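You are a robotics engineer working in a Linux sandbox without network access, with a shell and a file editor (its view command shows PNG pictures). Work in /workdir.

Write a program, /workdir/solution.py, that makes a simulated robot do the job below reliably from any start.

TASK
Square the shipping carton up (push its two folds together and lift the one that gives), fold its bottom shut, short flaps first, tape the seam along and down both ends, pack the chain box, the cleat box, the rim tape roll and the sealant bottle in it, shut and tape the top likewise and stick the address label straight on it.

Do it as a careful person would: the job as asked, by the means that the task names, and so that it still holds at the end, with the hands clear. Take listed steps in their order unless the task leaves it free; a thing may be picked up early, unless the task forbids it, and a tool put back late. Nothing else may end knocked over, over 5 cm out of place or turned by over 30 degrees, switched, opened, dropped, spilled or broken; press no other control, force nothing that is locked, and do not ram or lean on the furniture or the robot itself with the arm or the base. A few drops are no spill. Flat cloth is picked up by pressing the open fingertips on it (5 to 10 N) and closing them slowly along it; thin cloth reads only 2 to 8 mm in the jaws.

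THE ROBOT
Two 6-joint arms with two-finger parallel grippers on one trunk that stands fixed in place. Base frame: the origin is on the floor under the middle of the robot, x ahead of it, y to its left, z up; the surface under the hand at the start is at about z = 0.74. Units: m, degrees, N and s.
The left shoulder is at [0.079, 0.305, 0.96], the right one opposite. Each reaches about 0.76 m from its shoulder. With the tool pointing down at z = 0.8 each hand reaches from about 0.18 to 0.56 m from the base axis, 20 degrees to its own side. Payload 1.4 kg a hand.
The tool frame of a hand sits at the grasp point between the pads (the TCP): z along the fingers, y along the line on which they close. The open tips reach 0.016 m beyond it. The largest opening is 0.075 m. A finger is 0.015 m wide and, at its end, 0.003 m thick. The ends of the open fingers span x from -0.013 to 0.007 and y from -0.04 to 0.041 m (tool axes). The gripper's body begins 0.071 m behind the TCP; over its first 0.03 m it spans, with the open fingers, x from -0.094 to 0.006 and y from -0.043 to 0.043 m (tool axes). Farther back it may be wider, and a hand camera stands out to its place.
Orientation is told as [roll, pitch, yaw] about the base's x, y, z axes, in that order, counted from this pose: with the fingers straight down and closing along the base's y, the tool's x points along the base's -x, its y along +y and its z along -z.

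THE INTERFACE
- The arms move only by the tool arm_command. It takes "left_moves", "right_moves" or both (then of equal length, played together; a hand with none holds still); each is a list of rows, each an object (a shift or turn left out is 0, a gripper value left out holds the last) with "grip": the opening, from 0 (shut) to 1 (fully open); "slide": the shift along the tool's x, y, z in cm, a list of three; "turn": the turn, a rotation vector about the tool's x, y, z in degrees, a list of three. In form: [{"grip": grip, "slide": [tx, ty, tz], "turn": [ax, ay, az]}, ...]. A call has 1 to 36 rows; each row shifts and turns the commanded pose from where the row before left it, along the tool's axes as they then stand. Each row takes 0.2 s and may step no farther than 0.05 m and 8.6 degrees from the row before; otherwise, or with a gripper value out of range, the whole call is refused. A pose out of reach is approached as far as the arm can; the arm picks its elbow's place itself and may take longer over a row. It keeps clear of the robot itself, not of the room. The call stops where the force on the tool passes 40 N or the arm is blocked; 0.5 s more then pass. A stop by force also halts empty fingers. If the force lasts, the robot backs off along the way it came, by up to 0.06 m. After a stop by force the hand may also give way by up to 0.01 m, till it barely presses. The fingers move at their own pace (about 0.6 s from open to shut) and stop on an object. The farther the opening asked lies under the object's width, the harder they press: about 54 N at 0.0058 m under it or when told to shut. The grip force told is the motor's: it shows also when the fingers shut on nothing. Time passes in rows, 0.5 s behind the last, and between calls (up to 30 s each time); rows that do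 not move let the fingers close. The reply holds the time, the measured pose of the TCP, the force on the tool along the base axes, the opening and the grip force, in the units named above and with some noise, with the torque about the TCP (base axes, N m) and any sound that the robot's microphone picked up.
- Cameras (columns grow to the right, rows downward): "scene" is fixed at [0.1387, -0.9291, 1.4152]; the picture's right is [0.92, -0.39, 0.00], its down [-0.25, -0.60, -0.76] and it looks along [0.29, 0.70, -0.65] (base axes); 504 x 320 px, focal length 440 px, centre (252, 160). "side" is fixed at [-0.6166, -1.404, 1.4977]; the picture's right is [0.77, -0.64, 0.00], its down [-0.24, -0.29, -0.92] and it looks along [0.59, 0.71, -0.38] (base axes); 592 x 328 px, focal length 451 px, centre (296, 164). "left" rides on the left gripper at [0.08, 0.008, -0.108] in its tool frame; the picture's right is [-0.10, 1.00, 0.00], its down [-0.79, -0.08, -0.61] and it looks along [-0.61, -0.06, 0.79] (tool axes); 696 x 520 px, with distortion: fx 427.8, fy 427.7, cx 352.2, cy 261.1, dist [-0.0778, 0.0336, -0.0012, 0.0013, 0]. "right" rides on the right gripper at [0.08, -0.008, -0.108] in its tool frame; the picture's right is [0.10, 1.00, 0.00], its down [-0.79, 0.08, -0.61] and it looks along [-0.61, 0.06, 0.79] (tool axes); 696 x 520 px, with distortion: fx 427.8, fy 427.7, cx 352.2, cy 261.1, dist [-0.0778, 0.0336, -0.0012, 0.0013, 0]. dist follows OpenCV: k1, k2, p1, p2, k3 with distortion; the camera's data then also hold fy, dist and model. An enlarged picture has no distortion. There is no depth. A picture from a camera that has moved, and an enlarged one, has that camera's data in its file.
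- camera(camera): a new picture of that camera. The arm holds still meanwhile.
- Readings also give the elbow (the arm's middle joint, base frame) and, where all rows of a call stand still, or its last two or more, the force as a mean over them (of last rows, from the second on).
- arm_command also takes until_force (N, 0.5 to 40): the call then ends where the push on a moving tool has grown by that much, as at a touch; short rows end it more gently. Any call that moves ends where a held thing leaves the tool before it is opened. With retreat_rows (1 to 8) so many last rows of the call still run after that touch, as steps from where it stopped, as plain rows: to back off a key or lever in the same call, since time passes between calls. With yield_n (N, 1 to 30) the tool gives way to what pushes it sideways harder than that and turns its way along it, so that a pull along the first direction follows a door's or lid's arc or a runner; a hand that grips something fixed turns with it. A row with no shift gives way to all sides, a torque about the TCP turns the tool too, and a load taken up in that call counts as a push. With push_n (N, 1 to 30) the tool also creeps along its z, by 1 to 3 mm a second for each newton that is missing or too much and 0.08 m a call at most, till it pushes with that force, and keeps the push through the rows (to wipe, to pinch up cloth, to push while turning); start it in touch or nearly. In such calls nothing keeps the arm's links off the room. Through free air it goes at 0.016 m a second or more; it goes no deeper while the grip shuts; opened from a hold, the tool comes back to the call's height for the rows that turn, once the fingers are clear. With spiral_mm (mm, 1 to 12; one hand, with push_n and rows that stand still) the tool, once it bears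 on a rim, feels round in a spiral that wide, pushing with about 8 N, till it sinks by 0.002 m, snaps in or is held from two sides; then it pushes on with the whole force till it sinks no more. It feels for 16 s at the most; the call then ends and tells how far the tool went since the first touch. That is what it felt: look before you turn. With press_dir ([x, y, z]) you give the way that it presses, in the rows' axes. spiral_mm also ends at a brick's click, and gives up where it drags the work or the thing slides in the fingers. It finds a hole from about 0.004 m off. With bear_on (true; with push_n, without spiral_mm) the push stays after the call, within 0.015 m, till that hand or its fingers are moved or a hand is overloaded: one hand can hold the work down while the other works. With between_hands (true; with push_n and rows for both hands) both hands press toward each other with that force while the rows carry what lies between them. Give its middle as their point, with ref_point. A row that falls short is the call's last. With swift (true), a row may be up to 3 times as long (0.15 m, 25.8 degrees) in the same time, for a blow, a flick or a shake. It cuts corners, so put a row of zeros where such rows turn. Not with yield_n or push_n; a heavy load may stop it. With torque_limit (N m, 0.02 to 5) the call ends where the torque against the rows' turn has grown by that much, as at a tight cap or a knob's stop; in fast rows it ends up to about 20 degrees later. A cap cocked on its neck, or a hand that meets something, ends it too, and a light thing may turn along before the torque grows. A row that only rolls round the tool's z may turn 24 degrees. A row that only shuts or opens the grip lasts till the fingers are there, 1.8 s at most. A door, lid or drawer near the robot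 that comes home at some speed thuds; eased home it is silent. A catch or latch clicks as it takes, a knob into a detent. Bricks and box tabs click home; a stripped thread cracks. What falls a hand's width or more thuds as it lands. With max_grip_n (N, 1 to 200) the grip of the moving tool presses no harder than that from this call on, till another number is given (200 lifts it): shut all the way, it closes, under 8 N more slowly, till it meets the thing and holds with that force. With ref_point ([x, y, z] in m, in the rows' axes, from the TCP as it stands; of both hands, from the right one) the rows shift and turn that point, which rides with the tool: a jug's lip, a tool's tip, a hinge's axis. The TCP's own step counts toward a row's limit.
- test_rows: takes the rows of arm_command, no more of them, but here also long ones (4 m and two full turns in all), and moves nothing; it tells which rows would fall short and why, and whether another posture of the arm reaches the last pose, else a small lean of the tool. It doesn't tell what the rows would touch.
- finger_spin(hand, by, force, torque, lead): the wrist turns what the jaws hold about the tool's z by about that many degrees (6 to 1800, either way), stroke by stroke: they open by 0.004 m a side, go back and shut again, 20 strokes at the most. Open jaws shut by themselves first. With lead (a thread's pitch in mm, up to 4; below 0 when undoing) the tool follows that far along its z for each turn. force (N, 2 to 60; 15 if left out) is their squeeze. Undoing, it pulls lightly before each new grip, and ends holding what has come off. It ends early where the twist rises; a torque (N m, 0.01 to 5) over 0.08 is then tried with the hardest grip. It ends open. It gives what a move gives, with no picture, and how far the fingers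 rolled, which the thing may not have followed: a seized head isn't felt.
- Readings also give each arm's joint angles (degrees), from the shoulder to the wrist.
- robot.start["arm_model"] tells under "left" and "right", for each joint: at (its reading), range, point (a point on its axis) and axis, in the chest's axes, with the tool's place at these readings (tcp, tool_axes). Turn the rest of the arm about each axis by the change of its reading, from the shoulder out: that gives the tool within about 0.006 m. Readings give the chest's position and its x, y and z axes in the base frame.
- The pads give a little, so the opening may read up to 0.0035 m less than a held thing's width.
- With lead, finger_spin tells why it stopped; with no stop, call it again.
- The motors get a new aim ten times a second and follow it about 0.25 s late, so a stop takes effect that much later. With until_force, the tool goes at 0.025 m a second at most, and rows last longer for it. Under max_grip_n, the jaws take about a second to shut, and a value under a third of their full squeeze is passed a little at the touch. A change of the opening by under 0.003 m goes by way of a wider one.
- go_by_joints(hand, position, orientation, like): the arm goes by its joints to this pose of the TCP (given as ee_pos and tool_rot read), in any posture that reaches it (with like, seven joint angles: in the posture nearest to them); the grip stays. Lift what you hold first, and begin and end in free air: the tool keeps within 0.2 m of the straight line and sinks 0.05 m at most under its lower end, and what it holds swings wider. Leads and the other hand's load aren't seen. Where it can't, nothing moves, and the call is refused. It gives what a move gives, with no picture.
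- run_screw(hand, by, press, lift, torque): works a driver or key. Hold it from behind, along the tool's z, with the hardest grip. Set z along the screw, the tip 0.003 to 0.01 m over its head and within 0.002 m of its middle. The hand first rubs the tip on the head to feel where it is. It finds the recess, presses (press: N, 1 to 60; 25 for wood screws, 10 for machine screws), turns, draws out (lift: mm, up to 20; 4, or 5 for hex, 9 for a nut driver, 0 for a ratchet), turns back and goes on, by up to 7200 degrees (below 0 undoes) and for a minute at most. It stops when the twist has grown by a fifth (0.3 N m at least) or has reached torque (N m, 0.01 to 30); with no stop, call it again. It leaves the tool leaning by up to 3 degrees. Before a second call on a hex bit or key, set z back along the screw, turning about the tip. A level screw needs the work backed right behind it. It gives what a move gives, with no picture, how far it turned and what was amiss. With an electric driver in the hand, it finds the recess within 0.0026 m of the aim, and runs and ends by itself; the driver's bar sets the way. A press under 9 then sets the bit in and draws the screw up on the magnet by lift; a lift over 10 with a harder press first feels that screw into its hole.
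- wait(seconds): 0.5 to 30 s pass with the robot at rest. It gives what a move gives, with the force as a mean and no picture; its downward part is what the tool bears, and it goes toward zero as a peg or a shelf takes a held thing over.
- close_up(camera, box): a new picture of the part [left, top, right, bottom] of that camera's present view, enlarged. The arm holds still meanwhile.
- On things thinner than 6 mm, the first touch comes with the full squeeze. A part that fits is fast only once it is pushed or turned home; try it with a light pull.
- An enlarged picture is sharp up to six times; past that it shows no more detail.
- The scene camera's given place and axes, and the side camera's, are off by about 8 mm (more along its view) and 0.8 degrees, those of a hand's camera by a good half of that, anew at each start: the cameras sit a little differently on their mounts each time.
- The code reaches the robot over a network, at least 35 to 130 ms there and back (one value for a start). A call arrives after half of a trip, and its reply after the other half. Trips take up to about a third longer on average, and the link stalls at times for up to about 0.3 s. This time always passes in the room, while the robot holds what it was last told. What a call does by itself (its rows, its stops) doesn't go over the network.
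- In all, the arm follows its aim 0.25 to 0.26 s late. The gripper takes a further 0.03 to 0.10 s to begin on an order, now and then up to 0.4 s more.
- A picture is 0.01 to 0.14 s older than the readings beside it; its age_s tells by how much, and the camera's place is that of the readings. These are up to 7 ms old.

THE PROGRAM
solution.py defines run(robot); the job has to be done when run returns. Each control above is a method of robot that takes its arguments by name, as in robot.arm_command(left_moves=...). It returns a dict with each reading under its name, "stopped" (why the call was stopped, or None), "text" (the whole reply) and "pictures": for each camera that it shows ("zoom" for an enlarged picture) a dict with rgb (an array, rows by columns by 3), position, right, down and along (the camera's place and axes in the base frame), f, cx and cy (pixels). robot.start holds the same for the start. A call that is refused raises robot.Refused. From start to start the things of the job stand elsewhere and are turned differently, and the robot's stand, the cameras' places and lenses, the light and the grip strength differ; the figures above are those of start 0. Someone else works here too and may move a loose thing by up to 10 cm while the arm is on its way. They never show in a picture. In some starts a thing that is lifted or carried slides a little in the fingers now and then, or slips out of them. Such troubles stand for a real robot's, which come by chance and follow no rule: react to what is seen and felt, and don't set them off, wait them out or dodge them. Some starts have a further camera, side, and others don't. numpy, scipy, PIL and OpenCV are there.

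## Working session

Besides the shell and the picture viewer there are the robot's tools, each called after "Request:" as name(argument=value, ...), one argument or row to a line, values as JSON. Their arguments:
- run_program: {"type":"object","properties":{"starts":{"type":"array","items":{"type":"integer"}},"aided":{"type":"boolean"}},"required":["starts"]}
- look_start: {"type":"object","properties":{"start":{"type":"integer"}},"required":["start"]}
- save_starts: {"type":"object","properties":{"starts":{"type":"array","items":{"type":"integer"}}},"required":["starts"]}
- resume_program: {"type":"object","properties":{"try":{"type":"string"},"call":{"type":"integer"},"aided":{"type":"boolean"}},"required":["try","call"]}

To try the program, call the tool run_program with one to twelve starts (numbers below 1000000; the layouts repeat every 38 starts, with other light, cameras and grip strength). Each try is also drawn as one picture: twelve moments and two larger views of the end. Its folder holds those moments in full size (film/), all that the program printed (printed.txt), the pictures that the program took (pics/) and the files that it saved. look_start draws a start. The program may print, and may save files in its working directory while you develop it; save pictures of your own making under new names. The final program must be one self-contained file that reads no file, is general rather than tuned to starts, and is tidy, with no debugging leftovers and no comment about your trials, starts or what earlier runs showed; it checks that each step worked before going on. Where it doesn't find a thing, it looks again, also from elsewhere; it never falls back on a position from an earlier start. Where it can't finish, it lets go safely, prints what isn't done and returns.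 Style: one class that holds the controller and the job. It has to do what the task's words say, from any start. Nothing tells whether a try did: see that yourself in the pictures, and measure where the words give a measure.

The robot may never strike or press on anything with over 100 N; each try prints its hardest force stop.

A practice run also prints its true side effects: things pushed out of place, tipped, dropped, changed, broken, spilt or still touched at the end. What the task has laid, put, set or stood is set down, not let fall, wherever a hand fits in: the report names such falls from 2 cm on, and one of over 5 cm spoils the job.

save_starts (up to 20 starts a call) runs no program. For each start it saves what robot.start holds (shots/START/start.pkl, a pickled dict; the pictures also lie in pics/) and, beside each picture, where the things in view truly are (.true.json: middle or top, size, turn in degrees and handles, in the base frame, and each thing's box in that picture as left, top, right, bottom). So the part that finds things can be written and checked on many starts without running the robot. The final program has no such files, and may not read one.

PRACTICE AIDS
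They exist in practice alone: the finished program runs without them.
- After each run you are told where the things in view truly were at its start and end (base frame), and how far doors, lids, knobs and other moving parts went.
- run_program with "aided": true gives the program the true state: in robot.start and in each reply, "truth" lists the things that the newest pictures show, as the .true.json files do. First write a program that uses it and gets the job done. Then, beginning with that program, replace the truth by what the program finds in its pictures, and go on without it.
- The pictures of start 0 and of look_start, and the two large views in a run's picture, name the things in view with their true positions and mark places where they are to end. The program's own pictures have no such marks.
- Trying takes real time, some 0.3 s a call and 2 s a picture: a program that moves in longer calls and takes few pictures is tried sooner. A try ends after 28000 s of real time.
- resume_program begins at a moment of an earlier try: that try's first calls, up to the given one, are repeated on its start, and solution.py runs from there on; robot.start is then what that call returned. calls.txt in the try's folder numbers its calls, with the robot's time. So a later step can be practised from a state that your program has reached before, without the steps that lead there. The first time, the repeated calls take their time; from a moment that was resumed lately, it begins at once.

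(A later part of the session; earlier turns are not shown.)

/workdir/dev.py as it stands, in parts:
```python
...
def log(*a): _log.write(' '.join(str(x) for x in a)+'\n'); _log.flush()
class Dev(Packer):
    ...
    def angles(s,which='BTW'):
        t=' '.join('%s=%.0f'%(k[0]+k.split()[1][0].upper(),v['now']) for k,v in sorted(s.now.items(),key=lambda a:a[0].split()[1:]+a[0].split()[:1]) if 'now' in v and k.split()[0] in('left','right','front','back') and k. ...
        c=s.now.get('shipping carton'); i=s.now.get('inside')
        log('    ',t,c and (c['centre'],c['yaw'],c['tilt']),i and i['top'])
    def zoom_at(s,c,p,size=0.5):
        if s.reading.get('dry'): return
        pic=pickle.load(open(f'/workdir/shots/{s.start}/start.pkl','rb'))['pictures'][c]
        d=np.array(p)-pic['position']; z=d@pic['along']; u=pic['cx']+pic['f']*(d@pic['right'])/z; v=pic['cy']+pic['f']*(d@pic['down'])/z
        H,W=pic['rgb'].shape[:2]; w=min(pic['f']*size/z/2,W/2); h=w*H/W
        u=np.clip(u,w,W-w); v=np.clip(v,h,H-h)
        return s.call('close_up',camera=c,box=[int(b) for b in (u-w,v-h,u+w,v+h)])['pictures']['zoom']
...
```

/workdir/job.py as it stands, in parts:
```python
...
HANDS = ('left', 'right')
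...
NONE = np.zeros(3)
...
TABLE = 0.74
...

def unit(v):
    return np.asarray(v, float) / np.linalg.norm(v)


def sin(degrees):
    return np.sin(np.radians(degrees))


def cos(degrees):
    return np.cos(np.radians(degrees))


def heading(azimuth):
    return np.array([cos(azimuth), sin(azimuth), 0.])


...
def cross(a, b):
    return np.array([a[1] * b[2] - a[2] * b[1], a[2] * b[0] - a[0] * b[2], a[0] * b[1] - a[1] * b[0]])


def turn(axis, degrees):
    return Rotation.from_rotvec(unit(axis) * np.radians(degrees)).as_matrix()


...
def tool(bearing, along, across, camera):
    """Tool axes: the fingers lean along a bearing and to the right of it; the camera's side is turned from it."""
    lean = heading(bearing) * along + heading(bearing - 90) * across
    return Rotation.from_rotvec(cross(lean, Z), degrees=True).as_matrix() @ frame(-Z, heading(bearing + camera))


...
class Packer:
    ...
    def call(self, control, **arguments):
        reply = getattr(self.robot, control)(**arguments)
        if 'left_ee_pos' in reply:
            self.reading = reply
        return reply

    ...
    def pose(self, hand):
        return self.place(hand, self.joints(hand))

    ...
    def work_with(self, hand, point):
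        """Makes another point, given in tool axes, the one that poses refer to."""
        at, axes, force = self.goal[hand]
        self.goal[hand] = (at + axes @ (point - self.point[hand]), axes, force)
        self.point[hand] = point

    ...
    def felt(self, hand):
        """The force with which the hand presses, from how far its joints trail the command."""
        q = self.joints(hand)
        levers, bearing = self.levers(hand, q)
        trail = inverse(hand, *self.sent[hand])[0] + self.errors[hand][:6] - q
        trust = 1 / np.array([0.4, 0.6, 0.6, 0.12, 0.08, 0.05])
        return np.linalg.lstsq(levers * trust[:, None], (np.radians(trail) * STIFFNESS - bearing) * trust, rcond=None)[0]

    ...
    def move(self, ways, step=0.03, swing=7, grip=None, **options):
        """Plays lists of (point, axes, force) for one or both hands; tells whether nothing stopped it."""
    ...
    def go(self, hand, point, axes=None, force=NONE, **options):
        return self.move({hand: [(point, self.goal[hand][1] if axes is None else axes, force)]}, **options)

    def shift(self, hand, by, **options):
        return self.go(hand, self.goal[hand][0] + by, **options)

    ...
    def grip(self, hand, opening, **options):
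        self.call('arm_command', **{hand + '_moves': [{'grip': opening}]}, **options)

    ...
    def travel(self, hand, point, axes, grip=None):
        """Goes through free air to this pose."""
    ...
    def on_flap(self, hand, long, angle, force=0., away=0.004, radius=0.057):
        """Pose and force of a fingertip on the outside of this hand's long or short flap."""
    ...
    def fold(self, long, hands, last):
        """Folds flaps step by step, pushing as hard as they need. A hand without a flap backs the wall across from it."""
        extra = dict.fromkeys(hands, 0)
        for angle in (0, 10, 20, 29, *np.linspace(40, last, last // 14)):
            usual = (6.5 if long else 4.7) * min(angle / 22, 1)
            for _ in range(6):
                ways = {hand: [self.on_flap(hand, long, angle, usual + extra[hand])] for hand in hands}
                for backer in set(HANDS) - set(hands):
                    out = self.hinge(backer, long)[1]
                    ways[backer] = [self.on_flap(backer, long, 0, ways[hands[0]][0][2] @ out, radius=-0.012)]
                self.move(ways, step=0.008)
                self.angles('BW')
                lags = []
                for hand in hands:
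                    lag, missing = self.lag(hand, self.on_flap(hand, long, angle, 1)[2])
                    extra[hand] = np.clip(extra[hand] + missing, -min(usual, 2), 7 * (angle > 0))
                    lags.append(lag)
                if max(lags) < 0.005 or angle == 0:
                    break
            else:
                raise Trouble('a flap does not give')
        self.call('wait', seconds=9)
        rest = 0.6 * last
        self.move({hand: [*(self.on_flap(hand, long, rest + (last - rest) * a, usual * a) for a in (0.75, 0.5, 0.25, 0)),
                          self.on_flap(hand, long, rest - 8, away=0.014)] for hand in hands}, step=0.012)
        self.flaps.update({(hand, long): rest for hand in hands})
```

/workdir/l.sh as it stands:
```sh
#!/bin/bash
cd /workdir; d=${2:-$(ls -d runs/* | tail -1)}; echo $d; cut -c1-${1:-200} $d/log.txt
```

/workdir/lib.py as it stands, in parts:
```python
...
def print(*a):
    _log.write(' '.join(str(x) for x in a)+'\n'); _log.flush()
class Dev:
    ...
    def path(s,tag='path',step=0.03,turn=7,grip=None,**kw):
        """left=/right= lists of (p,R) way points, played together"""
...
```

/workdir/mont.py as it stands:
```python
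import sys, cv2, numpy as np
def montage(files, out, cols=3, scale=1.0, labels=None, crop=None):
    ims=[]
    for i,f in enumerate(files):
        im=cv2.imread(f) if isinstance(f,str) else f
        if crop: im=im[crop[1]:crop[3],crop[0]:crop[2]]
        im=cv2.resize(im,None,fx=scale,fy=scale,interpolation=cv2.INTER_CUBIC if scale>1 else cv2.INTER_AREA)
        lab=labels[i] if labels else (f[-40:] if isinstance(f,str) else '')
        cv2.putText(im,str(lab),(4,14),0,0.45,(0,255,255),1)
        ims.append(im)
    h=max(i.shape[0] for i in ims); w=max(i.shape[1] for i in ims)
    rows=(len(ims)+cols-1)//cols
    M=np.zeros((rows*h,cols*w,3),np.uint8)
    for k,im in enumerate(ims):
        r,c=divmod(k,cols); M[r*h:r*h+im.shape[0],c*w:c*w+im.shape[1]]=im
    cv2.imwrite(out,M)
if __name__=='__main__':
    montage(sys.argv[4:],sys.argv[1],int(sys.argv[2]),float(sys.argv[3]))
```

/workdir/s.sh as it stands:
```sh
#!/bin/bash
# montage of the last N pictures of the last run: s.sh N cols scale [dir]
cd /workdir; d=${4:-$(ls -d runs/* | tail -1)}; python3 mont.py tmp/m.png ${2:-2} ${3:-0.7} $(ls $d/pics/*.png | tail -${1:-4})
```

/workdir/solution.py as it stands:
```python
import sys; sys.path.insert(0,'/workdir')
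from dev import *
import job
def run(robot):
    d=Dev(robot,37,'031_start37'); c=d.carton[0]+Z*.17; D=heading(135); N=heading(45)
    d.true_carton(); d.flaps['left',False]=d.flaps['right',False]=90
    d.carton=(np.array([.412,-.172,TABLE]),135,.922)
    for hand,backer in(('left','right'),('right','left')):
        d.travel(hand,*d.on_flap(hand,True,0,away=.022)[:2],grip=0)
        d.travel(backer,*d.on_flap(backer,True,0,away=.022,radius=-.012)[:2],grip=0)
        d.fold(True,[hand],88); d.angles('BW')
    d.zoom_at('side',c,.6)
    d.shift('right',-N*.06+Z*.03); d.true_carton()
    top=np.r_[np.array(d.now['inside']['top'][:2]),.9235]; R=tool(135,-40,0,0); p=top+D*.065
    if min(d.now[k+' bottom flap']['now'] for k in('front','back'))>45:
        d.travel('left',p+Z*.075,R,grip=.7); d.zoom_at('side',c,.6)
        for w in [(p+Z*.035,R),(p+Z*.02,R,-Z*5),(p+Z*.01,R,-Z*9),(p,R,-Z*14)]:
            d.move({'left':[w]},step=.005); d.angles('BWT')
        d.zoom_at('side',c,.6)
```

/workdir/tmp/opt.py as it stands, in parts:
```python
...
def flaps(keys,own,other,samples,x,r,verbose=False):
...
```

```bash
cd /workdir && cat runs/018_start37/solution.py; cut -c1-200 runs/018_start37/log.txt | head -30; python3 mont.py tmp/m.png 2 1.0 runs/019_start37/pics/025_zoom.png runs/019_start37/pics/038_zoom.png $(ls runs/018_start37/pics/*.png | tail -4); grep -n "def lean" -A6 lib*.py kin.py
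```

```text
import sys; sys.path.insert(0,'/workdir')
from lib2 import *
from lib import print
def gun_log(d):
    g=d.now.get('red tape gun'); print('     gun',g and (g['centre'],g['yaw'],g['tilt'],g.get('handles')),[k for k in d.now if 'tape' in k and 'roll' not in k and 'gun' not in k])
def run(robot):
    st=which(robot); d=Dev2(robot,st); keep=[]
    G=rot(Z,10); o=np.array([.509,-.576,.769])
    hold=(np.array([-.07,-.017,0]),lean(180,-25))
    p=o+G@hold[0]; R=rot(Z,26)@hold[1]
    d.jump('right',p-R[:,2]*0.08,R); d.to('right',p,R,step=0.01)
    d.to('right',p,R,grip={'right':0}); d.to('right',p,R); gun_log(d)
    d.load['right']=(4.5,hold[1].T@(np.array([.02,0,0])-hold[0]))
    d.at['right']=hold[1].T@(ROLLER-hold[0])
    d.by('right',[0,0,0.12],step=0.015); gun_log(d)
    RL=frame([0.4,-0.6,-0.7],x=[-1,0,0])
    d.mv(left=[d.goal['left']],grip={'left':0})
    d.jump('left',*T([.5,-.09,0.79],RL)[:2]); d.mv(left=[T([.5,-.09,0.755],RL)],step=0.005); d.mv(left=[T([.5,-.09,0.75],RL,[0,0,-10])],step=0.003)
    D=azv(95); S=np.array([.49,-.39,.7645])
    d.by('right',[0,0,0.05]); swing(d,'right',*gun_tool(S+Z*0.12,gunR(D,30),hold)); d.to('right',*gun_tool(S+Z*0.03,gunR(D,30),hold)); gun_log(d)
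    d.zoom_at('side',S+[0,0.05,0.1],0.6)
    d.to('right',*gun_tool(S,gunR(D,30),hold),step=0.004); gun_log(d)
    d.to('right',*gun_tool(S,gunR(D,30),hold),F=[0,0,-6],step=0.004); gun_log(d)
    d.zoom_at('scene',S+[0,0.05,0],0.3)
    for s in (0.03,0.06,0.09,0.12):
        d.to('right',*gun_tool(S+D*s,gunR(D,30),hold),F=[0,0,-6],step=0.005); gun_log(d); d.angles()
    d.zoom_at('scene',S+[0,0.05,0],0.3)
    print(d.last['text'])
[1 2s] joints | r [ 0.414 -0.622  0.829] e[-2 -4  3] a1 F[ 1  0 -2] w75
[2 4s] to | r [ 0.447 -0.603  0.755] e[0 0 2] a0 F[ 1  0 -1] w75
[3 5s] to | r [ 0.448 -0.606  0.755] e[ 1 -3  2] a1 F[-1  1  0] w22
[4 6s] to | r [ 0.448 -0.606  0.755] e[ 1 -3  2] a1 F[-1  1  0] w22
     gun ([0.502, -0.561, 0.769], 25.0, 0, [[0.425, -0.617, 0.769]]) []
[5 8s] by | r [ 0.648 -0.542  0.888] e[ 0  0 -1] a1 F[0 0 0] w22
     gun ([0.498, -0.555, 0.883], 26.0, 1, [[0.422, -0.612, 0.884]]) []
[6 9s] mv | l [0.317 0.135 0.959] e[0 0 0] a0 F[0 0 0] w0
[7 10s] joints | l [ 0.503 -0.089  0.793] e[3 1 3] a1 F[ 0 -1 -1] w0
[8 13s] mv | l [ 0.502 -0.088  0.757] e[2 2 2] a0 F[ 1 -2 -1] w0
[9 14s] mv | l [ 0.498 -0.085  0.745] e[-2  5 -5] a1 F[  0  -1 -10] w0
[10 15s] by | r [ 0.648 -0.541  0.94 ] e[0 1 1] a1 F[0 0 0] w22
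[11 22s] swing | r [ 0.48  -0.39   0.878] e[-10   0  -6] a2 F[2 0 0] w22
[12 24s] to | r [ 0.479 -0.39   0.789] e[-11   0  -5] a2 F[ 3 -1 -1] w22
     gun ([0.48, -0.365, 0.933], -86.0, 89, [[0.475, -0.304, 1.005]]) []
[14 26s] to | r [ 0.491 -0.39   0.769] e[1 0 4] a0 F[ 2 -1 -2] w22
     gun ([0.488, -0.365, 0.913], -82.0, 91, [[0.48, -0.304, 0.985]]) []
[15 27s] to | r [ 0.49  -0.39   0.766] e[0 0 2] a0 F[ 1  0 -7] w22
     gun ([0.488, -0.365, 0.912], -82.0, 91, [[0.48, -0.304, 0.985]]) []
[17 28s] to | r [ 0.487 -0.367  0.766] e[ 0 -7  2] a1 F[-1  1 -5] w22
     gun ([0.484, -0.342, 0.912], -83.0, 91, [[0.477, -0.279, 0.983]]) []
     lB=0.0 fB=0.1 bB=0.0 lT=0.0 fT=0.0 lW=2.0 bW=178.0 ([0.515, -0.165, 0.742], -90.0, 0)
[18 30s] to | r [ 0.483 -0.339  0.766] e[-2 -9  2] a1 F[-1  1 -5] w22
     gun ([0.481, -0.313, 0.912], -83.0, 91, [[0.474, -0.25, 0.982]]) []
     lB=0.0 fB=0.1 bB=0.0 lT=0.0 fT=0.0 lW=2.0 bW=178.0 ([0.515, -0.165, 0.742], -90.0, 0)
[19 32s] to | r [ 0.48  -0.309  0.766] e[-2 -9  2] a1 F[-1  1 -6] w22
     gun ([0.478, -0.284, 0.912], -83.0, 91, [[0.472, -0.221, 0.982]]) []
     lB=0.0 fB=0.1 bB=0.0 lT=0.0 fT=0.0 lW=2.0 bW=178.0 ([0.515, -0.165, 0.742], -90.0, 0)
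[20 34s] to | r [ 0.476 -0.279  0.766] e[-3 -9  2] a2 F[ 1  0 -7] w22
     gun ([0.475, -0.254, 0.911], -84.0, 91, [[0.468, -0.19, 0.982]]) []
lib.py:95:def lean(yaw=0,pitch=0): return rot(Z,yaw)@rot(Y,-pitch)@R0
lib.py-96-TIP=np.array([-0.003,0,0.016])
lib.py-97-def tcp(tip,R): return np.array(tip)-R@TIP
lib.py-98-CAMPOS={'left':np.array([0.08,0.008,-0.108]),'right':np.array([0.08,-0.008,-0.108])}
lib.py-99-def view_pose(h,target,dist,az,el,roll=0,off=22):
lib.py-100-    """camera at dist from target, looking along azimuth az, el degrees from straight down"""
lib.py-101-    w=rot(Z,az)@rot(Y,-el)@(-Z)
```

View /workdir/tmp/m.png

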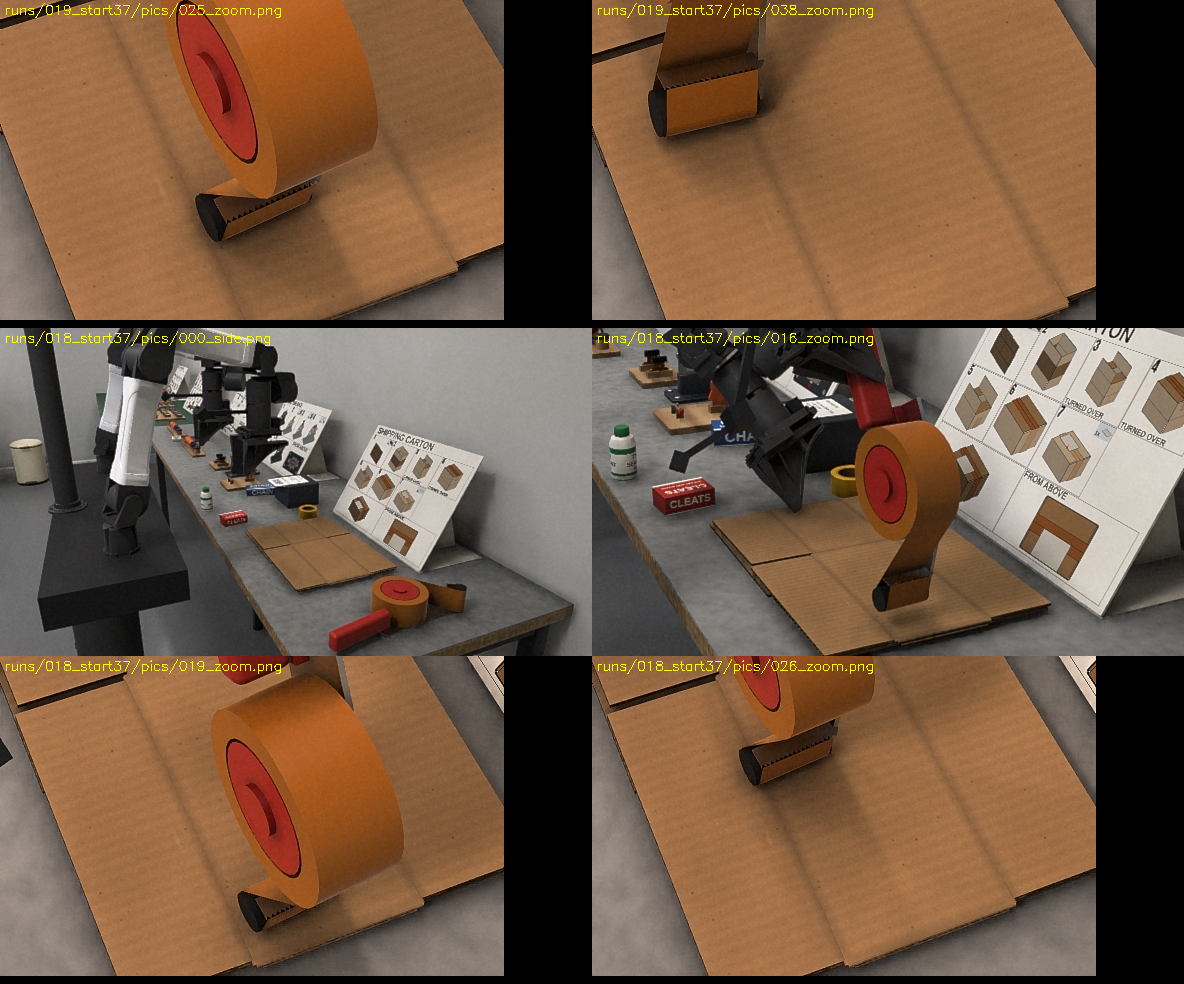

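```bash
cd /workdir && python3 - <<'EOF'
s=open('/workdir/job.py').read()
s=s.replace('''

def unit(v):''','''
# Tape gun, in its own axes (x from the handle to the roller, z up as it lies): where it is held, its roller and its bulk.
GUN_GRASP, ROLLER, ROLLER_RADIUS = np.array([-0.07, -0.017, 0]), np.array([0.1415, -0.051, 0]), 0.012
GUN_HOLD = np.array([[0.906, 0, 0.423], [0, -1, 0], [0.423, 0, -0.906]])
GUN_BALLS = np.array([[-0.14, -0.017, 0, 0.02], [-0.11, -0.017, 0, 0.02], [-0.04, -0.017, 0, 0.02], [0.036, 0.009, 0, 0.058],
                      [0.1, -0.025, 0, 0.03], [0.1415, -0.051, -0.016, 0.015], [0.1415, -0.051, 0.016, 0.015]])


def unit(v):''',1)
s=s.replace('''        self.flaps.update({(hand, long): rest for hand in hands})
''','''        self.flaps.update({(hand, long): rest for hand in hands})
        for backer in set(HANDS) - set(hands):
            self.go(backer, *self.on_flap(backer, long, 0, away=0.03, radius=0)[:2])

    # ---- the tape gun ----

    def take_gun(self, centre, yaw):
        lying = turn(Z, yaw)
        at, axes = centre + lying @ GUN_GRASP, turn(Z, yaw + 16) @ GUN_HOLD
        self.work_with('right', NONE)
        self.travel('right', at - axes[:, 2] * 0.08, axes, grip=1)
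        self.go('right', at, step=0.01)
        self.grip('right', 0)
        self.load['right'] = 4.5, (X * 0.02 - GUN_GRASP) @ GUN_HOLD
        self.cargo['right'] = np.c_[(GUN_BALLS[:, :3] - GUN_GRASP) @ GUN_HOLD, GUN_BALLS[:, 3]]
        self.work_with('right', (ROLLER - GUN_GRASP) @ GUN_HOLD)
        self.shift('right', Z * 0.12, step=0.015)

    def gun_at(self, along, up, tilt, force=NONE):
        """Pose of the roller over the seam, from the middle of the carton's top; the handle leads by tilt."""
        centre, seam, top = self.carton
        way = heading(seam)
        x, y = -Z * cos(tilt) - way * sin(tilt), Z * sin(tilt) - way * cos(tilt)
        return np.r_[centre[:2], top + up] + way * along, np.column_stack([x, y, cross(x, y)]) @ GUN_HOLD, force
''')
s=s.replace("GUN_HOLD = np.array([[0.906, 0, 0.423], [0, -1, 0], [0.423, 0, -0.906]])","GUN_HOLD = Rotation.from_euler('xy', [180, -25], degrees=True).as_matrix()")
open('/workdir/job.py','w').write(s)
import sys; sys.path.insert(0,'/workdir')
import job,numpy as np
print(np.round(job.GUN_HOLD,3))
EOF
cat > solution.py <<'EOF'
import sys; sys.path.insert(0,'/workdir')
from dev import *
import job
def run(robot):
    d=Dev(robot,37,'042_start37'); D=heading(136); N=heading(46)
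    d.carton=(np.array([.411,-.175,TABLE]),136,.922); c=d.carton[0]+Z*.2
    d.go('left',*d.on_flap('left',True,0,away=.04,radius=0)[:2])
    d.take_gun(np.array([.509,-.576,.769]),10); log(d.reading['right_wrist_force'],d.reading['right_ft_torque'])
    top=np.r_[d.carton[0][:2],.9235]; R=tool(136,-40,0,0); p=top+D*.065
    d.travel('left',p+Z*.075,R); d.grip('left',.7)
    for w in [(p+Z*.035,R),(p+Z*.02,R,-Z*5),(p+Z*.01,R,-Z*9),(p,R,-Z*14)]:
        d.move({'left':[w]},step=.005); d.angles('BWT')
    d.flaps['left',True]=d.flaps['right',True]=90
    d.travel('right',*d.gun_at(-.145,-.05,15)[:2]); log(d.reading['right_wrist_force'],d.reading['right_ft_torque'])
    d.zoom_at('side',c,.7); log(d.now.get('red tape gun')); d.zoom_at('scene',c,.6)
EOF
```

```text
[[ 0.906 -0.     0.423]
 [ 0.    -1.    -0.   ]
 [ 0.423  0.    -0.906]]
```

Request:
resume_program(
  try="042_start37",
  call=76,
  aided=true,
)

```text
start 37: the program ran to its end; ended at 186 s after 15 calls; force stops 0; side effects: carton back bottom is still touched; carton front bottom is still touched; pk gun is still touched; picture: runs/043_start37/film.png
truly, at the start (base frame, m): shipping carton middle [0.515, -0.165, 0.742], turned -90.0 degrees; chain box middle [0.539, 0.225, 0.754], turned -13.0 degrees; shipping carton inside top [0.468, -0.165, 0.818], turned -90.0 degrees; cleat box middle [0.376, 0.013, 0.753], turned -174.0 degrees; rim tape roll middle [0.598, -0.029, 0.753], turned -8.0 degrees; sealant bottle middle [0.329, 0.147, 0.777], turned -115.0 degrees; address label middle [0.59, 0.11, 0.815], turned -90.0 degrees; shipping carton front bottom flap middle [0.424, -0.165, 0.742], turned to 0.0 degrees (shut 90.0, open 0.0); shipping carton left bottom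 flap middle [0.428, -0.135, 0.748], turned to 0.0 degrees (shut 90.0, open 0.0); shipping carton back bottom flap middle [0.424, -0.315, 0.751], turned to 0.0 degrees (shut 90.0, open 0.0); shipping carton right bottom flap middle [0.428, -0.345, 0.744], turned to -0.0 degrees (shut 90.0, open 0.0); shipping carton left wall middle [0.515, -0.135, 0.748], turned to 2.0 degrees (shut 90.0, open 0.0); shipping carton back wall middle [0.515, -0.315, 0.751], turned to 178.0 degrees (shut 90.0, open 0.0); shipping carton right wall middle [0.515, -0.345, 0.744], turned to 2.0 degrees (shut 90.0, open 0.0); pad pin middle [0.465, 0.348, 0.766], turned 14.0 degrees; shipping carton left top flap middle [0.602, -0.135, 0.748], turned to 0.0 degrees (shut 90.0, open 0.0)
truly, at the end (base frame, m): shipping carton middle [0.357, -0.229, 0.869], turned -44.0 degrees; chain box middle [0.539, 0.225, 0.754], turned -13.0 degrees; shipping carton inside top [0.411, -0.175, 0.916], turned -44.0 degrees; rim tape roll middle [0.6, 0.01, 0.753], turned -5.0 degrees; sealant bottle middle [0.329, 0.147, 0.777], turned -115.0 degrees; address label middle [0.59, 0.11, 0.815], turned -90.0 degrees; shipping carton left bottom flap middle [0.363, -0.13, 0.917], turned to 91.3 degrees (shut 90.0, open 0.0); shipping carton left wall middle [0.337, -0.102, 0.869], turned to 87.4 degrees (shut 90.0, open 0.0); shipping carton front bottom flap middle [0.384, -0.202, 0.922], turned to 90.3 degrees (shut 90.0, open 0.0); shipping carton back bottom flap middle [0.443, -0.152, 0.922], turned to 90.3 degrees (shut 90.0, open 0.0); red tape gun middle [0.523, -0.286, 1.015], turned -42.0 degrees; shipping carton back wall middle [0.47, -0.124, 0.869], turned to 92.6 degrees (shut 90.0, open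 0.0); shipping carton right bottom flap middle [0.464, -0.224, 0.918], turned to 90.2 degrees (shut 90.0, open 0.0); shipping carton front top flap middle [0.359, -0.229, 0.778], turned to 2.1 degrees (shut 90.0, open 0.0); shipping carton right wall middle [0.49, -0.252, 0.869], turned to 87.4 degrees (shut 90.0, open 0.0); shipping carton right top flap middle [0.49, -0.252, 0.782], turned to -0.0 degrees (shut 90.0, open 0.0)
truly, parts that move: shipping carton front bottom flap turns from 90 (shut) to 0 (open) degrees: 0 at the start, -1.5 to 90.3 on the way, 90.3 at the end; shipping carton left bottom flap turns from 90 (shut) to 0 (open) degrees: 0 at the start, 0 to 91.4 on the way, 91.3 at the end; shipping carton back bottom flap turns from 90 (shut) to 0 (open) degrees: 0 at the start, -1.7 to 90.3 on the way, 90.3 at the end; shipping carton right bottom flap turns from 90 (shut) to 0 (open) degrees: -0 at the start, -0 to 90.2 on the way, 90.2 at the end; shipping carton left wall turns from 90 (shut) to 0 (open) degrees: 2 at the start, 2 to 87.5 on the way, 87.4 at the end; shipping carton back wall turns from 90 (shut) to 0 (open) degrees: 178 at the start, 92.5 to 178 on the way, 92.6 at the end; shipping carton right wall turns from 90 (shut) to 0 (open) degrees: 2 at the start, 2 to 87.5 on the way, 87.4 at the end; shipping carton left top flap turns from 90 (shut) to 0 (open) degrees: 0 at the start, 0 to 0.8 on the way, 0.8 at the end
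```

```bash
cd /workdir && ./l.sh 250 && ./s.sh 2 2 1.2
```

```text
runs/043_start37
resumed 151.7 151.7
[52 153s] run:7 |l [0.491 -0.093 0.92 ] e[-1 -2 -2] a0 F[0 1 1] w0
[54 163s] take_gun:444 |r [0.414 -0.619 0.844] e[2 1 3] a0 F[0 0 0] w75
[55 165s] take_gun:445 |r [0.442 -0.606 0.772] e[-1 -1 3] a0 F[1 0 -1] w75
[57 169s] take_gun:450 |r [0.648 -0.543 0.888] e[0 0 -1] a1 F[0 0 0] w22
[-0.8, 0.7, -4.1] [-0.31, 0.32, -0.03]
[58 172s] run:10 |l [0.364 -0.131 0.994] e[-1 -1 -4] a0 F[0 1 1] w0
[60 175s] run:12 |l [0.369 -0.135 0.965] e[4 -5 6] a2 F[0 0 0] w52
     bB=58 fB=54 lB=91 rB=90 bT=1 fT=2 bW=93 lW=87 rW=87 ([0.358, -0.229, 0.869], -44.0, 90) [0.411, -0.175, 0.916]
[61 176s] run:12 |l [0.364 -0.13 0.945] e[0 -1 2] a0 F[0 0 -5] w52
     bB=72 fB=71 lB=91 rB=90 bT=1 fT=2 bW=93 lW=87 rW=87 ([0.358, -0.229, 0.869], -44.0, 90) [0.411, -0.175, 0.916]
[62 177s] run:12 |l [0.362 -0.13 0.929] e[-2 0 -4] a1 F[0 1 -8] w52
     bB=87 fB=87 lB=91 rB=90 bT=1 fT=2 bW=93 lW=87 rW=87 ([0.358, -0.229, 0.869], -44.0, 90) [0.411, -0.175, 0.916]
[63 178s] run:12 |l [0.363 -0.128 0.924] e[-2 2 0] a1 F[1 -1 -15] w52
     bB=90 fB=90 lB=91 rB=90 bT=1 fT=2 bW=93 lW=87 rW=87 ([0.357, -0.229, 0.869], -44.0, 90) [0.411, -0.175, 0.916]
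[64 186s] run:14 |r [0.518 -0.276 0.874] e[3 -1 2] a0 F[0 0 0] w22
[0.6, -0.7, -4.9] [0.15, 0.17, -0.02]
{'name': 'red tape gun', 'centre': [0.523, -0.286, 1.015], 'size': [0.307, 0.125, 0.058], 'yaw': -42.0, 'tilt': 91, 'foot_top_z': [0.85, 1.18], 'handles': [[0.493, -0.258, 1.101]]}
```

View /workdir/tmp/m.png

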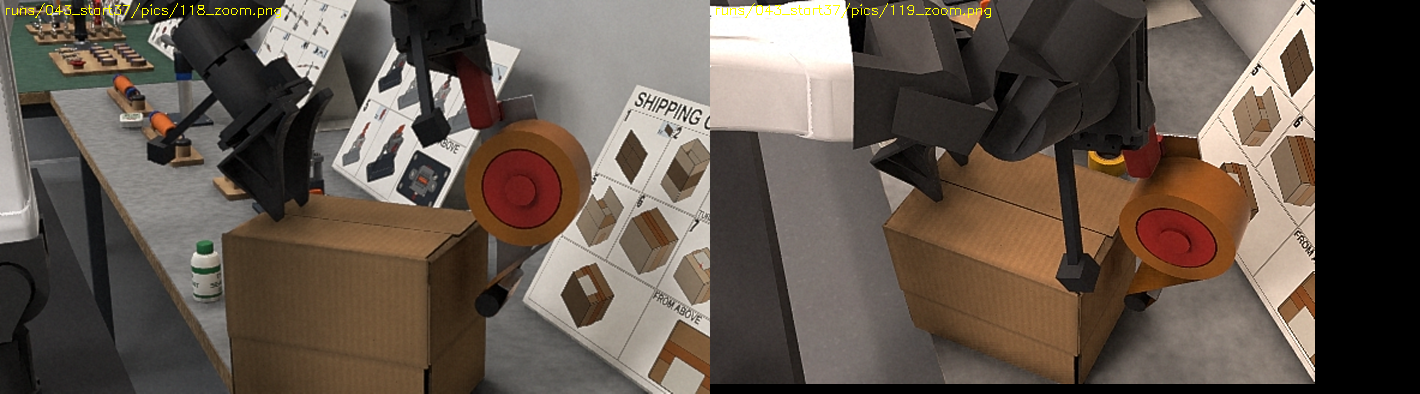

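```bash
cd /workdir && tail -3 runs/043_start37/calls.txt && cat >> dev.py <<'EOF'
    def true_roller(s):
        g=s.now.get('red tape gun')
        if not g: return None
        c=np.array(g['centre']); h=np.array(g['handles'][0]); G0=s.pose('right')[1]@GUN_HOLD.T
        gz=G0[:,2]; v=h-c; v=unit(v-gz*(v@gz)); gx=turn(gz,-np.degrees(np.arctan2(.017,.09)))@-v
        return c+np.column_stack([gx,cross(gz,gx),gz])@ROLLER
    def gun(s):
        r=s.true_roller(); c,seam,top=s.carton; f=lambda p:np.round(np.array([(p-c)@heading(seam),(p-c)@heading(seam-90),p[2]-top])*1000).astype(int)
        G=s.pose('right')[1]@GUN_HOLD.T; F=s.felt('right')
        log('     roller read',f(s.pose('right')[0]),'true',None if r is None else f(r),'tilt %.0f'%np.degrees(np.arctan2(-G[:,0]@heading(seam),-G[2,0])),'F(D,N,Z)',np.round([F@heading(seam),F@heading(seam-90),F[2]],1),[(k,v) for k,v in s.now.items() if 'tape' in k and 'gun' not in k and 'rim' not in k])
EOF
cat > solution.py <<'EOF'
import sys; sys.path.insert(0,'/workdir')
from dev import *
import job
def run(robot):
    d=Dev(robot,37,'043_start37'); D=heading(136); N=heading(46); c=d.carton[0]+Z*.2; d.quiet=True
    d.call('wait',seconds=.5); d.gun()
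    p,R=d.pose('right'); d.work_with('right',d.point['right']+R.T@(d.true_roller()-p))
    def go(*a,step=.004):
        d.move({'right':[d.gun_at(*a)]},step=step); d.gun(); d.angles('B')
    go(-.13,-.05,15); go(-.1185,-.05,15); go(-.1185,-.05,15,D*2);go(-.1185,-.05,15,D*4)
    d.call('wait',seconds=1); d.zoom_at('scene',c-D*.1,.3)
    go(-.1185,-.035,15,D*4); go(-.1185,-.02,15,D*4); go(-.1185,-.003,15,D*4); d.zoom_at('scene',c-D*.1,.3)
    go(-.115,.010,15,D*3-Z*2); go(-.1,.0135,15,D*1-Z*5); go(-.08,.0135,15,D*1-Z*5); go(-.06,.0135,15,D*1-Z*5); d.zoom_at('scene',c-D*.1,.3); d.zoom_at('side',c,.6)
EOF
```

```text
89 185.9 s arm_command
90 185.9 s close_up
91 186.0 s close_up
```

Request:
resume_program(
  try="043_start37",
  call=91,
  aided=true,
)

```text
start 37: the program ran to its end; ended at 218 s after 19 calls; force stops 0; side effects: carton back bottom is still touched; carton front bottom is still touched; picture: runs/044_start37/film.png
truly, at the start (base frame, m): shipping carton middle [0.515, -0.165, 0.742], turned -90.0 degrees; chain box middle [0.539, 0.225, 0.754], turned -13.0 degrees; shipping carton inside top [0.468, -0.165, 0.818], turned -90.0 degrees; cleat box middle [0.376, 0.013, 0.753], turned -174.0 degrees; rim tape roll middle [0.598, -0.029, 0.753], turned -8.0 degrees; sealant bottle middle [0.329, 0.147, 0.777], turned -115.0 degrees; address label middle [0.59, 0.11, 0.815], turned -90.0 degrees; shipping carton front bottom flap middle [0.424, -0.165, 0.742], turned to 0.0 degrees (shut 90.0, open 0.0); shipping carton left bottom flap middle [0.428, -0.135, 0.748], turned to 0.0 degrees (shut 90.0, open 0.0); shipping carton back bottom flap middle [0.424, -0.315, 0.751], turned to 0.0 degrees (shut 90.0, open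 0.0); shipping carton right bottom flap middle [0.428, -0.345, 0.744], turned to -0.0 degrees (shut 90.0, open 0.0); shipping carton left wall middle [0.515, -0.135, 0.748], turned to 2.0 degrees (shut 90.0, open 0.0); shipping carton back wall middle [0.515, -0.315, 0.751], turned to 178.0 degrees (shut 90.0, open 0.0); shipping carton right wall middle [0.515, -0.345, 0.744], turned to 2.0 degrees (shut 90.0, open 0.0); pad pin middle [0.465, 0.348, 0.766], turned 14.0 degrees; shipping carton left top flap middle [0.602, -0.135, 0.748], turned to 0.0 degrees (shut 90.0, open 0.0)
truly, at the end (base frame, m): shipping carton middle [0.365, -0.24, 0.869], turned -44.0 degrees; chain box middle [0.539, 0.225, 0.754], turned -13.0 degrees; shipping carton inside top [0.419, -0.185, 0.916], turned -44.0 degrees; rim tape roll middle [0.6, 0.01, 0.753], turned -5.0 degrees; sealant bottle middle [0.329, 0.147, 0.777], turned -115.0 degrees; address label middle [0.59, 0.11, 0.815], turned -90.0 degrees; shipping carton left bottom flap middle [0.371, -0.14, 0.917], turned to 91.3 degrees (shut 90.0, open 0.0); shipping carton front bottom flap middle [0.391, -0.214, 0.934], turned to 71.7 degrees (shut 90.0, open 0.0); shipping carton left wall middle [0.345, -0.112, 0.869], turned to 87.4 degrees (shut 90.0, open 0.0); shipping carton back bottom flap middle [0.452, -0.16, 0.933], turned to 73.8 degrees (shut 90.0, open 0.0); shipping carton back wall middle [0.477, -0.134, 0.869], turned to 92.6 degrees (shut 90.0, open 0.0); shipping carton right bottom flap middle [0.472, -0.234, 0.918], turned to 90.1 degrees (shut 90.0, open 0.0); shipping carton left top flap middle [0.345, -0.113, 0.782], turned to 0.8 degrees (shut 90.0, open 0.0); shipping carton right wall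 middle [0.498, -0.261, 0.869], turned to 87.4 degrees (shut 90.0, open 0.0); shipping carton front top flap middle [0.366, -0.239, 0.778], turned to 1.7 degrees (shut 90.0, open 0.0); shipping carton back top flap middle [0.477, -0.135, 0.778], turned to 1.1 degrees (shut 90.0, open 0.0)
truly, parts that move: shipping carton front bottom flap turns from 90 (shut) to 0 (open) degrees: 0 at the start, 0 to 90.3 on the way, 71.7 at the end; shipping carton left bottom flap turns from 90 (shut) to 0 (open) degrees: 0 at the start, 0 to 91.3 on the way, 91.3 at the end; shipping carton back bottom flap turns from 90 (shut) to 0 (open) degrees: 0 at the start, 0 to 90.3 on the way, 73.8 at the end; shipping carton right bottom flap turns from 90 (shut) to 0 (open) degrees: -0 at the start, -0 to 90.2 on the way, 90.1 at the end; shipping carton left wall turns from 90 (shut) to 0 (open) degrees: 2 at the start, 2 to 87.4 on the way, 87.4 at the end; shipping carton back wall turns from 90 (shut) to 0 (open) degrees: 178 at the start, 92.6 to 178 on the way, 92.6 at the end; shipping carton right wall turns from 90 (shut) to 0 (open) degrees: 2 at the start, 2 to 87.4 on the way, 87.4 at the end; shipping carton left top flap turns from 90 (shut) to 0 (open) degrees: 0 at the start, 0 to 0.8 on the way, 0.8 at the end
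```

```bash
cd /workdir && ./l.sh 250 && ./s.sh 4 2 1.2
```

```text
runs/044_start37
resumed 178.1 182.9
     roller read [-203  -46  -31] true [-312   25 -207] tilt -40 F(D,N,Z) [-18.6  41.5  11.7] []
   !! margin -61 right [-48  -2 105  95  43 179]
     roller read [-261 -246 -235] true None tilt 75 F(D,N,Z) [38.4 66.3 42.8] []
     bB=74 fB=72 lB=91 rB=90 ([0.365, -0.24, 0.869], -44.0, 90) [0.419, -0.185, 0.916]
   !! margin -4 right [-43 -23  95  92  25 -88]
     roller read [-264 -255 -238] true None tilt 75 F(D,N,Z) [37.3 66.7 42.8] []
     bB=74 fB=72 lB=91 rB=90 ([0.365, -0.24, 0.869], -44.0, 90) [0.419, -0.185, 0.916]
   !! margin -4 right [-43 -23  95  92  25 -88]
     roller read [-265 -267 -249] true None tilt 73 F(D,N,Z) [33.4 69.3 39.9] []
     bB=74 fB=72 lB=91 rB=90 ([0.365, -0.24, 0.869], -44.0, 90) [0.419, -0.185, 0.916]
   !! margin -4 right [-43 -23  95  92  25 -88]
     roller read [-264 -284 -265] true None tilt 71 F(D,N,Z) [28.8 72.  37.2] []
     bB=74 fB=72 lB=91 rB=90 ([0.365, -0.24, 0.869], -44.0, 90) [0.419, -0.185, 0.916]
   !! margin -7 right [-43 -21  89  95  25 -88]
     roller read [-237 -266 -255] true None tilt 71 F(D,N,Z) [28.3 67.9 39.1] []
     bB=74 fB=72 lB=91 rB=90 ([0.365, -0.24, 0.869], -44.0, 90) [0.419, -0.185, 0.916]
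   !! margin -11 right [-43 -19  84  99  25 -88]
     roller read [-209 -247 -239] true None tilt 72 F(D,N,Z) [27.3 63.5 40.9] []
     bB=74 fB=72 lB=91 rB=90 ([0.365, -0.24, 0.869], -44.0, 90) [0.419, -0.185, 0.916]
   !! margin -15 right [-43 -17  77 103  25 -88]
     roller read [-177 -229 -221] true None tilt 74 F(D,N,Z) [28.9 52.5 47.7] []
     bB=74 fB=72 lB=91 rB=90 ([0.365, -0.24, 0.869], -44.0, 90) [0.419, -0.185, 0.916]
   !! margin -18 right [-43 -15  72 106  25 -88]
     roller read [-174 -202 -183] true None tilt 80 F(D,N,Z) [29.3 53.6 43.6] []
     bB=74 fB=72 lB=91 rB=90 ([0.365, -0.24, 0.869], -44.0, 90) [0.419, -0.185, 0.916]
   !! margin -20 right [-43 -17  72 108  25 -88]
     roller read [-205 -187 -135] true None tilt 89 F(D,N,Z) [24.6 73.4 30.2] []
     bB=74 fB=72 lB=91 rB=90 ([0.365, -0.24, 0.869], -44.0, 90) [0.419, -0.185, 0.916]
   !! margin -21 right [-43 -20  74 109  25 -88]
     roller read [-202 -199 -134] true None tilt 91 F(D,N,Z) [20.  78.5 25.2] []
     bB=74 fB=72 lB=91 rB=90 ([0.365, -0.24, 0.869], -44.0, 90) [0.419, -0.185, 0.916]
   !! margin -23 right [-43 -24  75 111  25 -87]
     roller read [-197 -205 -138] true None tilt 91 F(D,N,Z) [18.5 78.8 24. ] []
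     bB=74 fB=72 lB=91 rB=90 ([0.365, -0.24, 0.869], -44.0, 90) [0.419, -0.185, 0.916]
```

View /workdir/tmp/m.png

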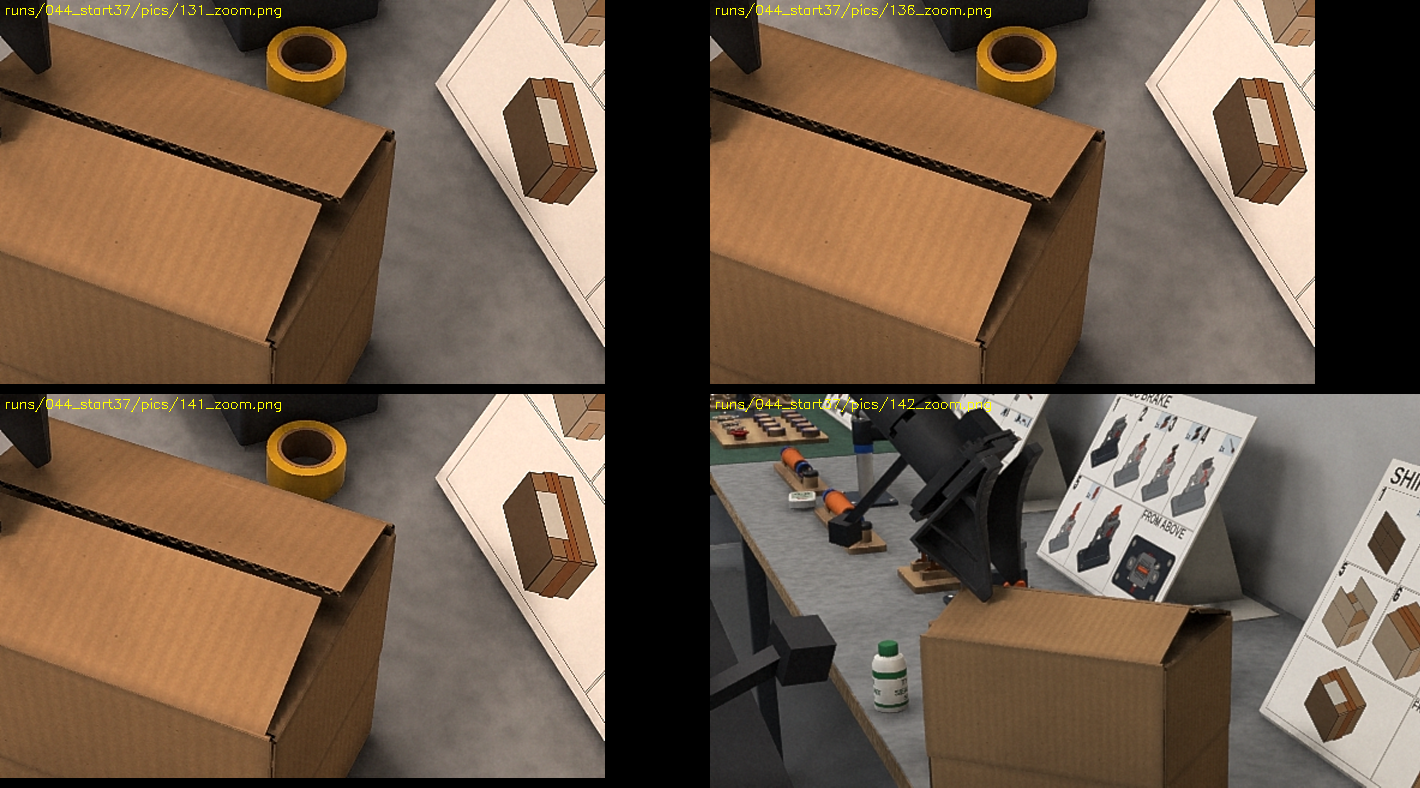

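```bash
cd /workdir && paste runs/043_start37/calls.txt runs/044_start37/calls.txt | awk '{d=$2-$6; if (d-p>0.25||p-d>0.25) print; p=d}' | head -20; sed -n 74,92p runs/043_start37/calls.txt | paste - <(sed -n 74,92p runs/044_start37/calls.txt); head -3 runs/044_start37/calls.txt
```

```text
89 185.9 s arm_command	89 182.8 s arm_command
	92 184.0 s wait
	93 191.8 s arm_command
	94 197.8 s arm_command
	95 203.1 s arm_command
	96 204.3 s arm_command
	97 205.2 s arm_command
	98 205.9 s arm_command
	99 207.5 s wait
	101 208.9 s arm_command
	102 210.3 s arm_command
	103 211.8 s arm_command
	105 213.2 s arm_command
	106 214.6 s arm_command
	107 216.2 s arm_command
	108 217.5 s arm_command
74 140.2 s arm_command	74 140.2 s arm_command
75 149.8 s wait	75 149.8 s wait
76 151.7 s arm_command	76 151.7 s arm_command
77 152.6 s arm_command	77 152.6 s arm_command
78 160.5 s arm_command	78 160.5 s arm_command
79 163.2 s arm_command	79 163.2 s arm_command
80 165.4 s arm_command	80 165.4 s arm_command
81 167.1 s arm_command	81 167.1 s arm_command
82 169.2 s arm_command	82 169.2 s arm_command
83 171.7 s arm_command	83 171.7 s arm_command
84 172.8 s arm_command	84 172.8 s arm_command
85 175.0 s arm_command	85 175.0 s arm_command
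86 176.2 s arm_command	86 176.2 s arm_command
87 177.1 s arm_command	87 177.1 s arm_command
88 178.1 s arm_command	88 178.1 s arm_command
89 185.9 s arm_command	89 182.8 s arm_command
90 185.9 s close_up	90 182.8 s close_up
91 186.0 s close_up	91 182.9 s close_up
	92 184.0 s wait
1 1.2 s arm_command
2 2.5 s go_by_joints
3 3.8 s go_by_joints
```

View /workdir/runs/044_start37/film.png

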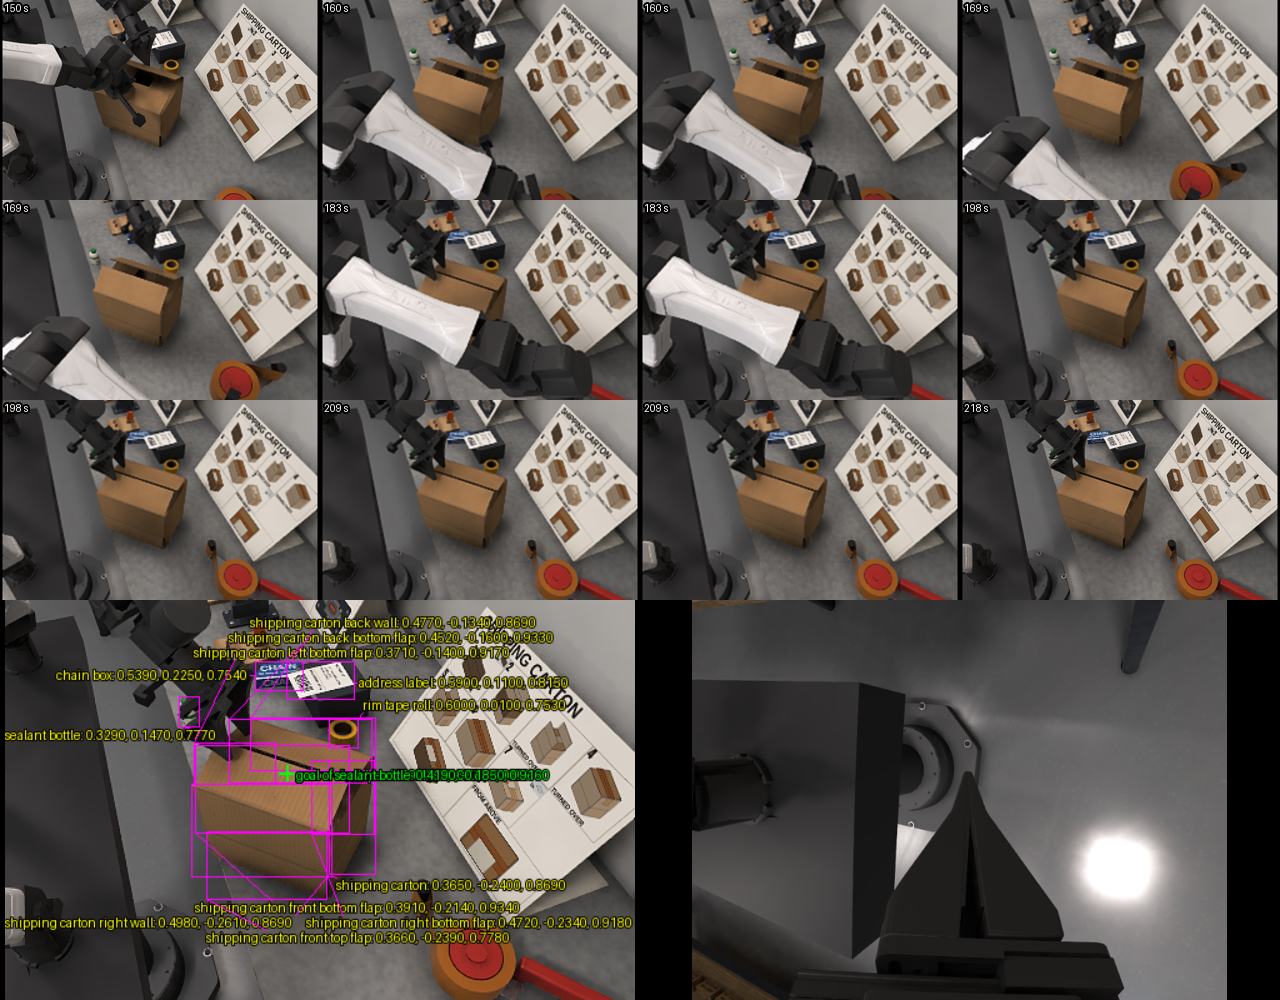

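```bash
cd /workdir && ls runs/044_start37/film runs/044_start37/pics | tr '\n' ' ' | cut -c1-1500; cat runs/044_start37/printed.txt | head; cat > solution.py <<'EOF'
import sys; sys.path.insert(0,'/workdir')
from dev import *
def run(robot):
    log(robot.start['text']); log([t for t in robot.start.get('truth',[]) if 'gun' in t['name']])
EOF
```

```text
runs/044_start37/film: 00_150s.png 01_160s.png 02_160s.png 03_169s.png 04_169s.png 05_183s.png 06_183s.png 07_198s.png 08_198s.png 09_209s.png 10_209s.png 11_218s.png  runs/044_start37/pics: 121_zoom.json 121_zoom.png 131_zoom.json 131_zoom.png 136_zoom.json 136_zoom.png 141_zoom.json 141_zoom.png 142_zoom.json 142_zoom.png 
```

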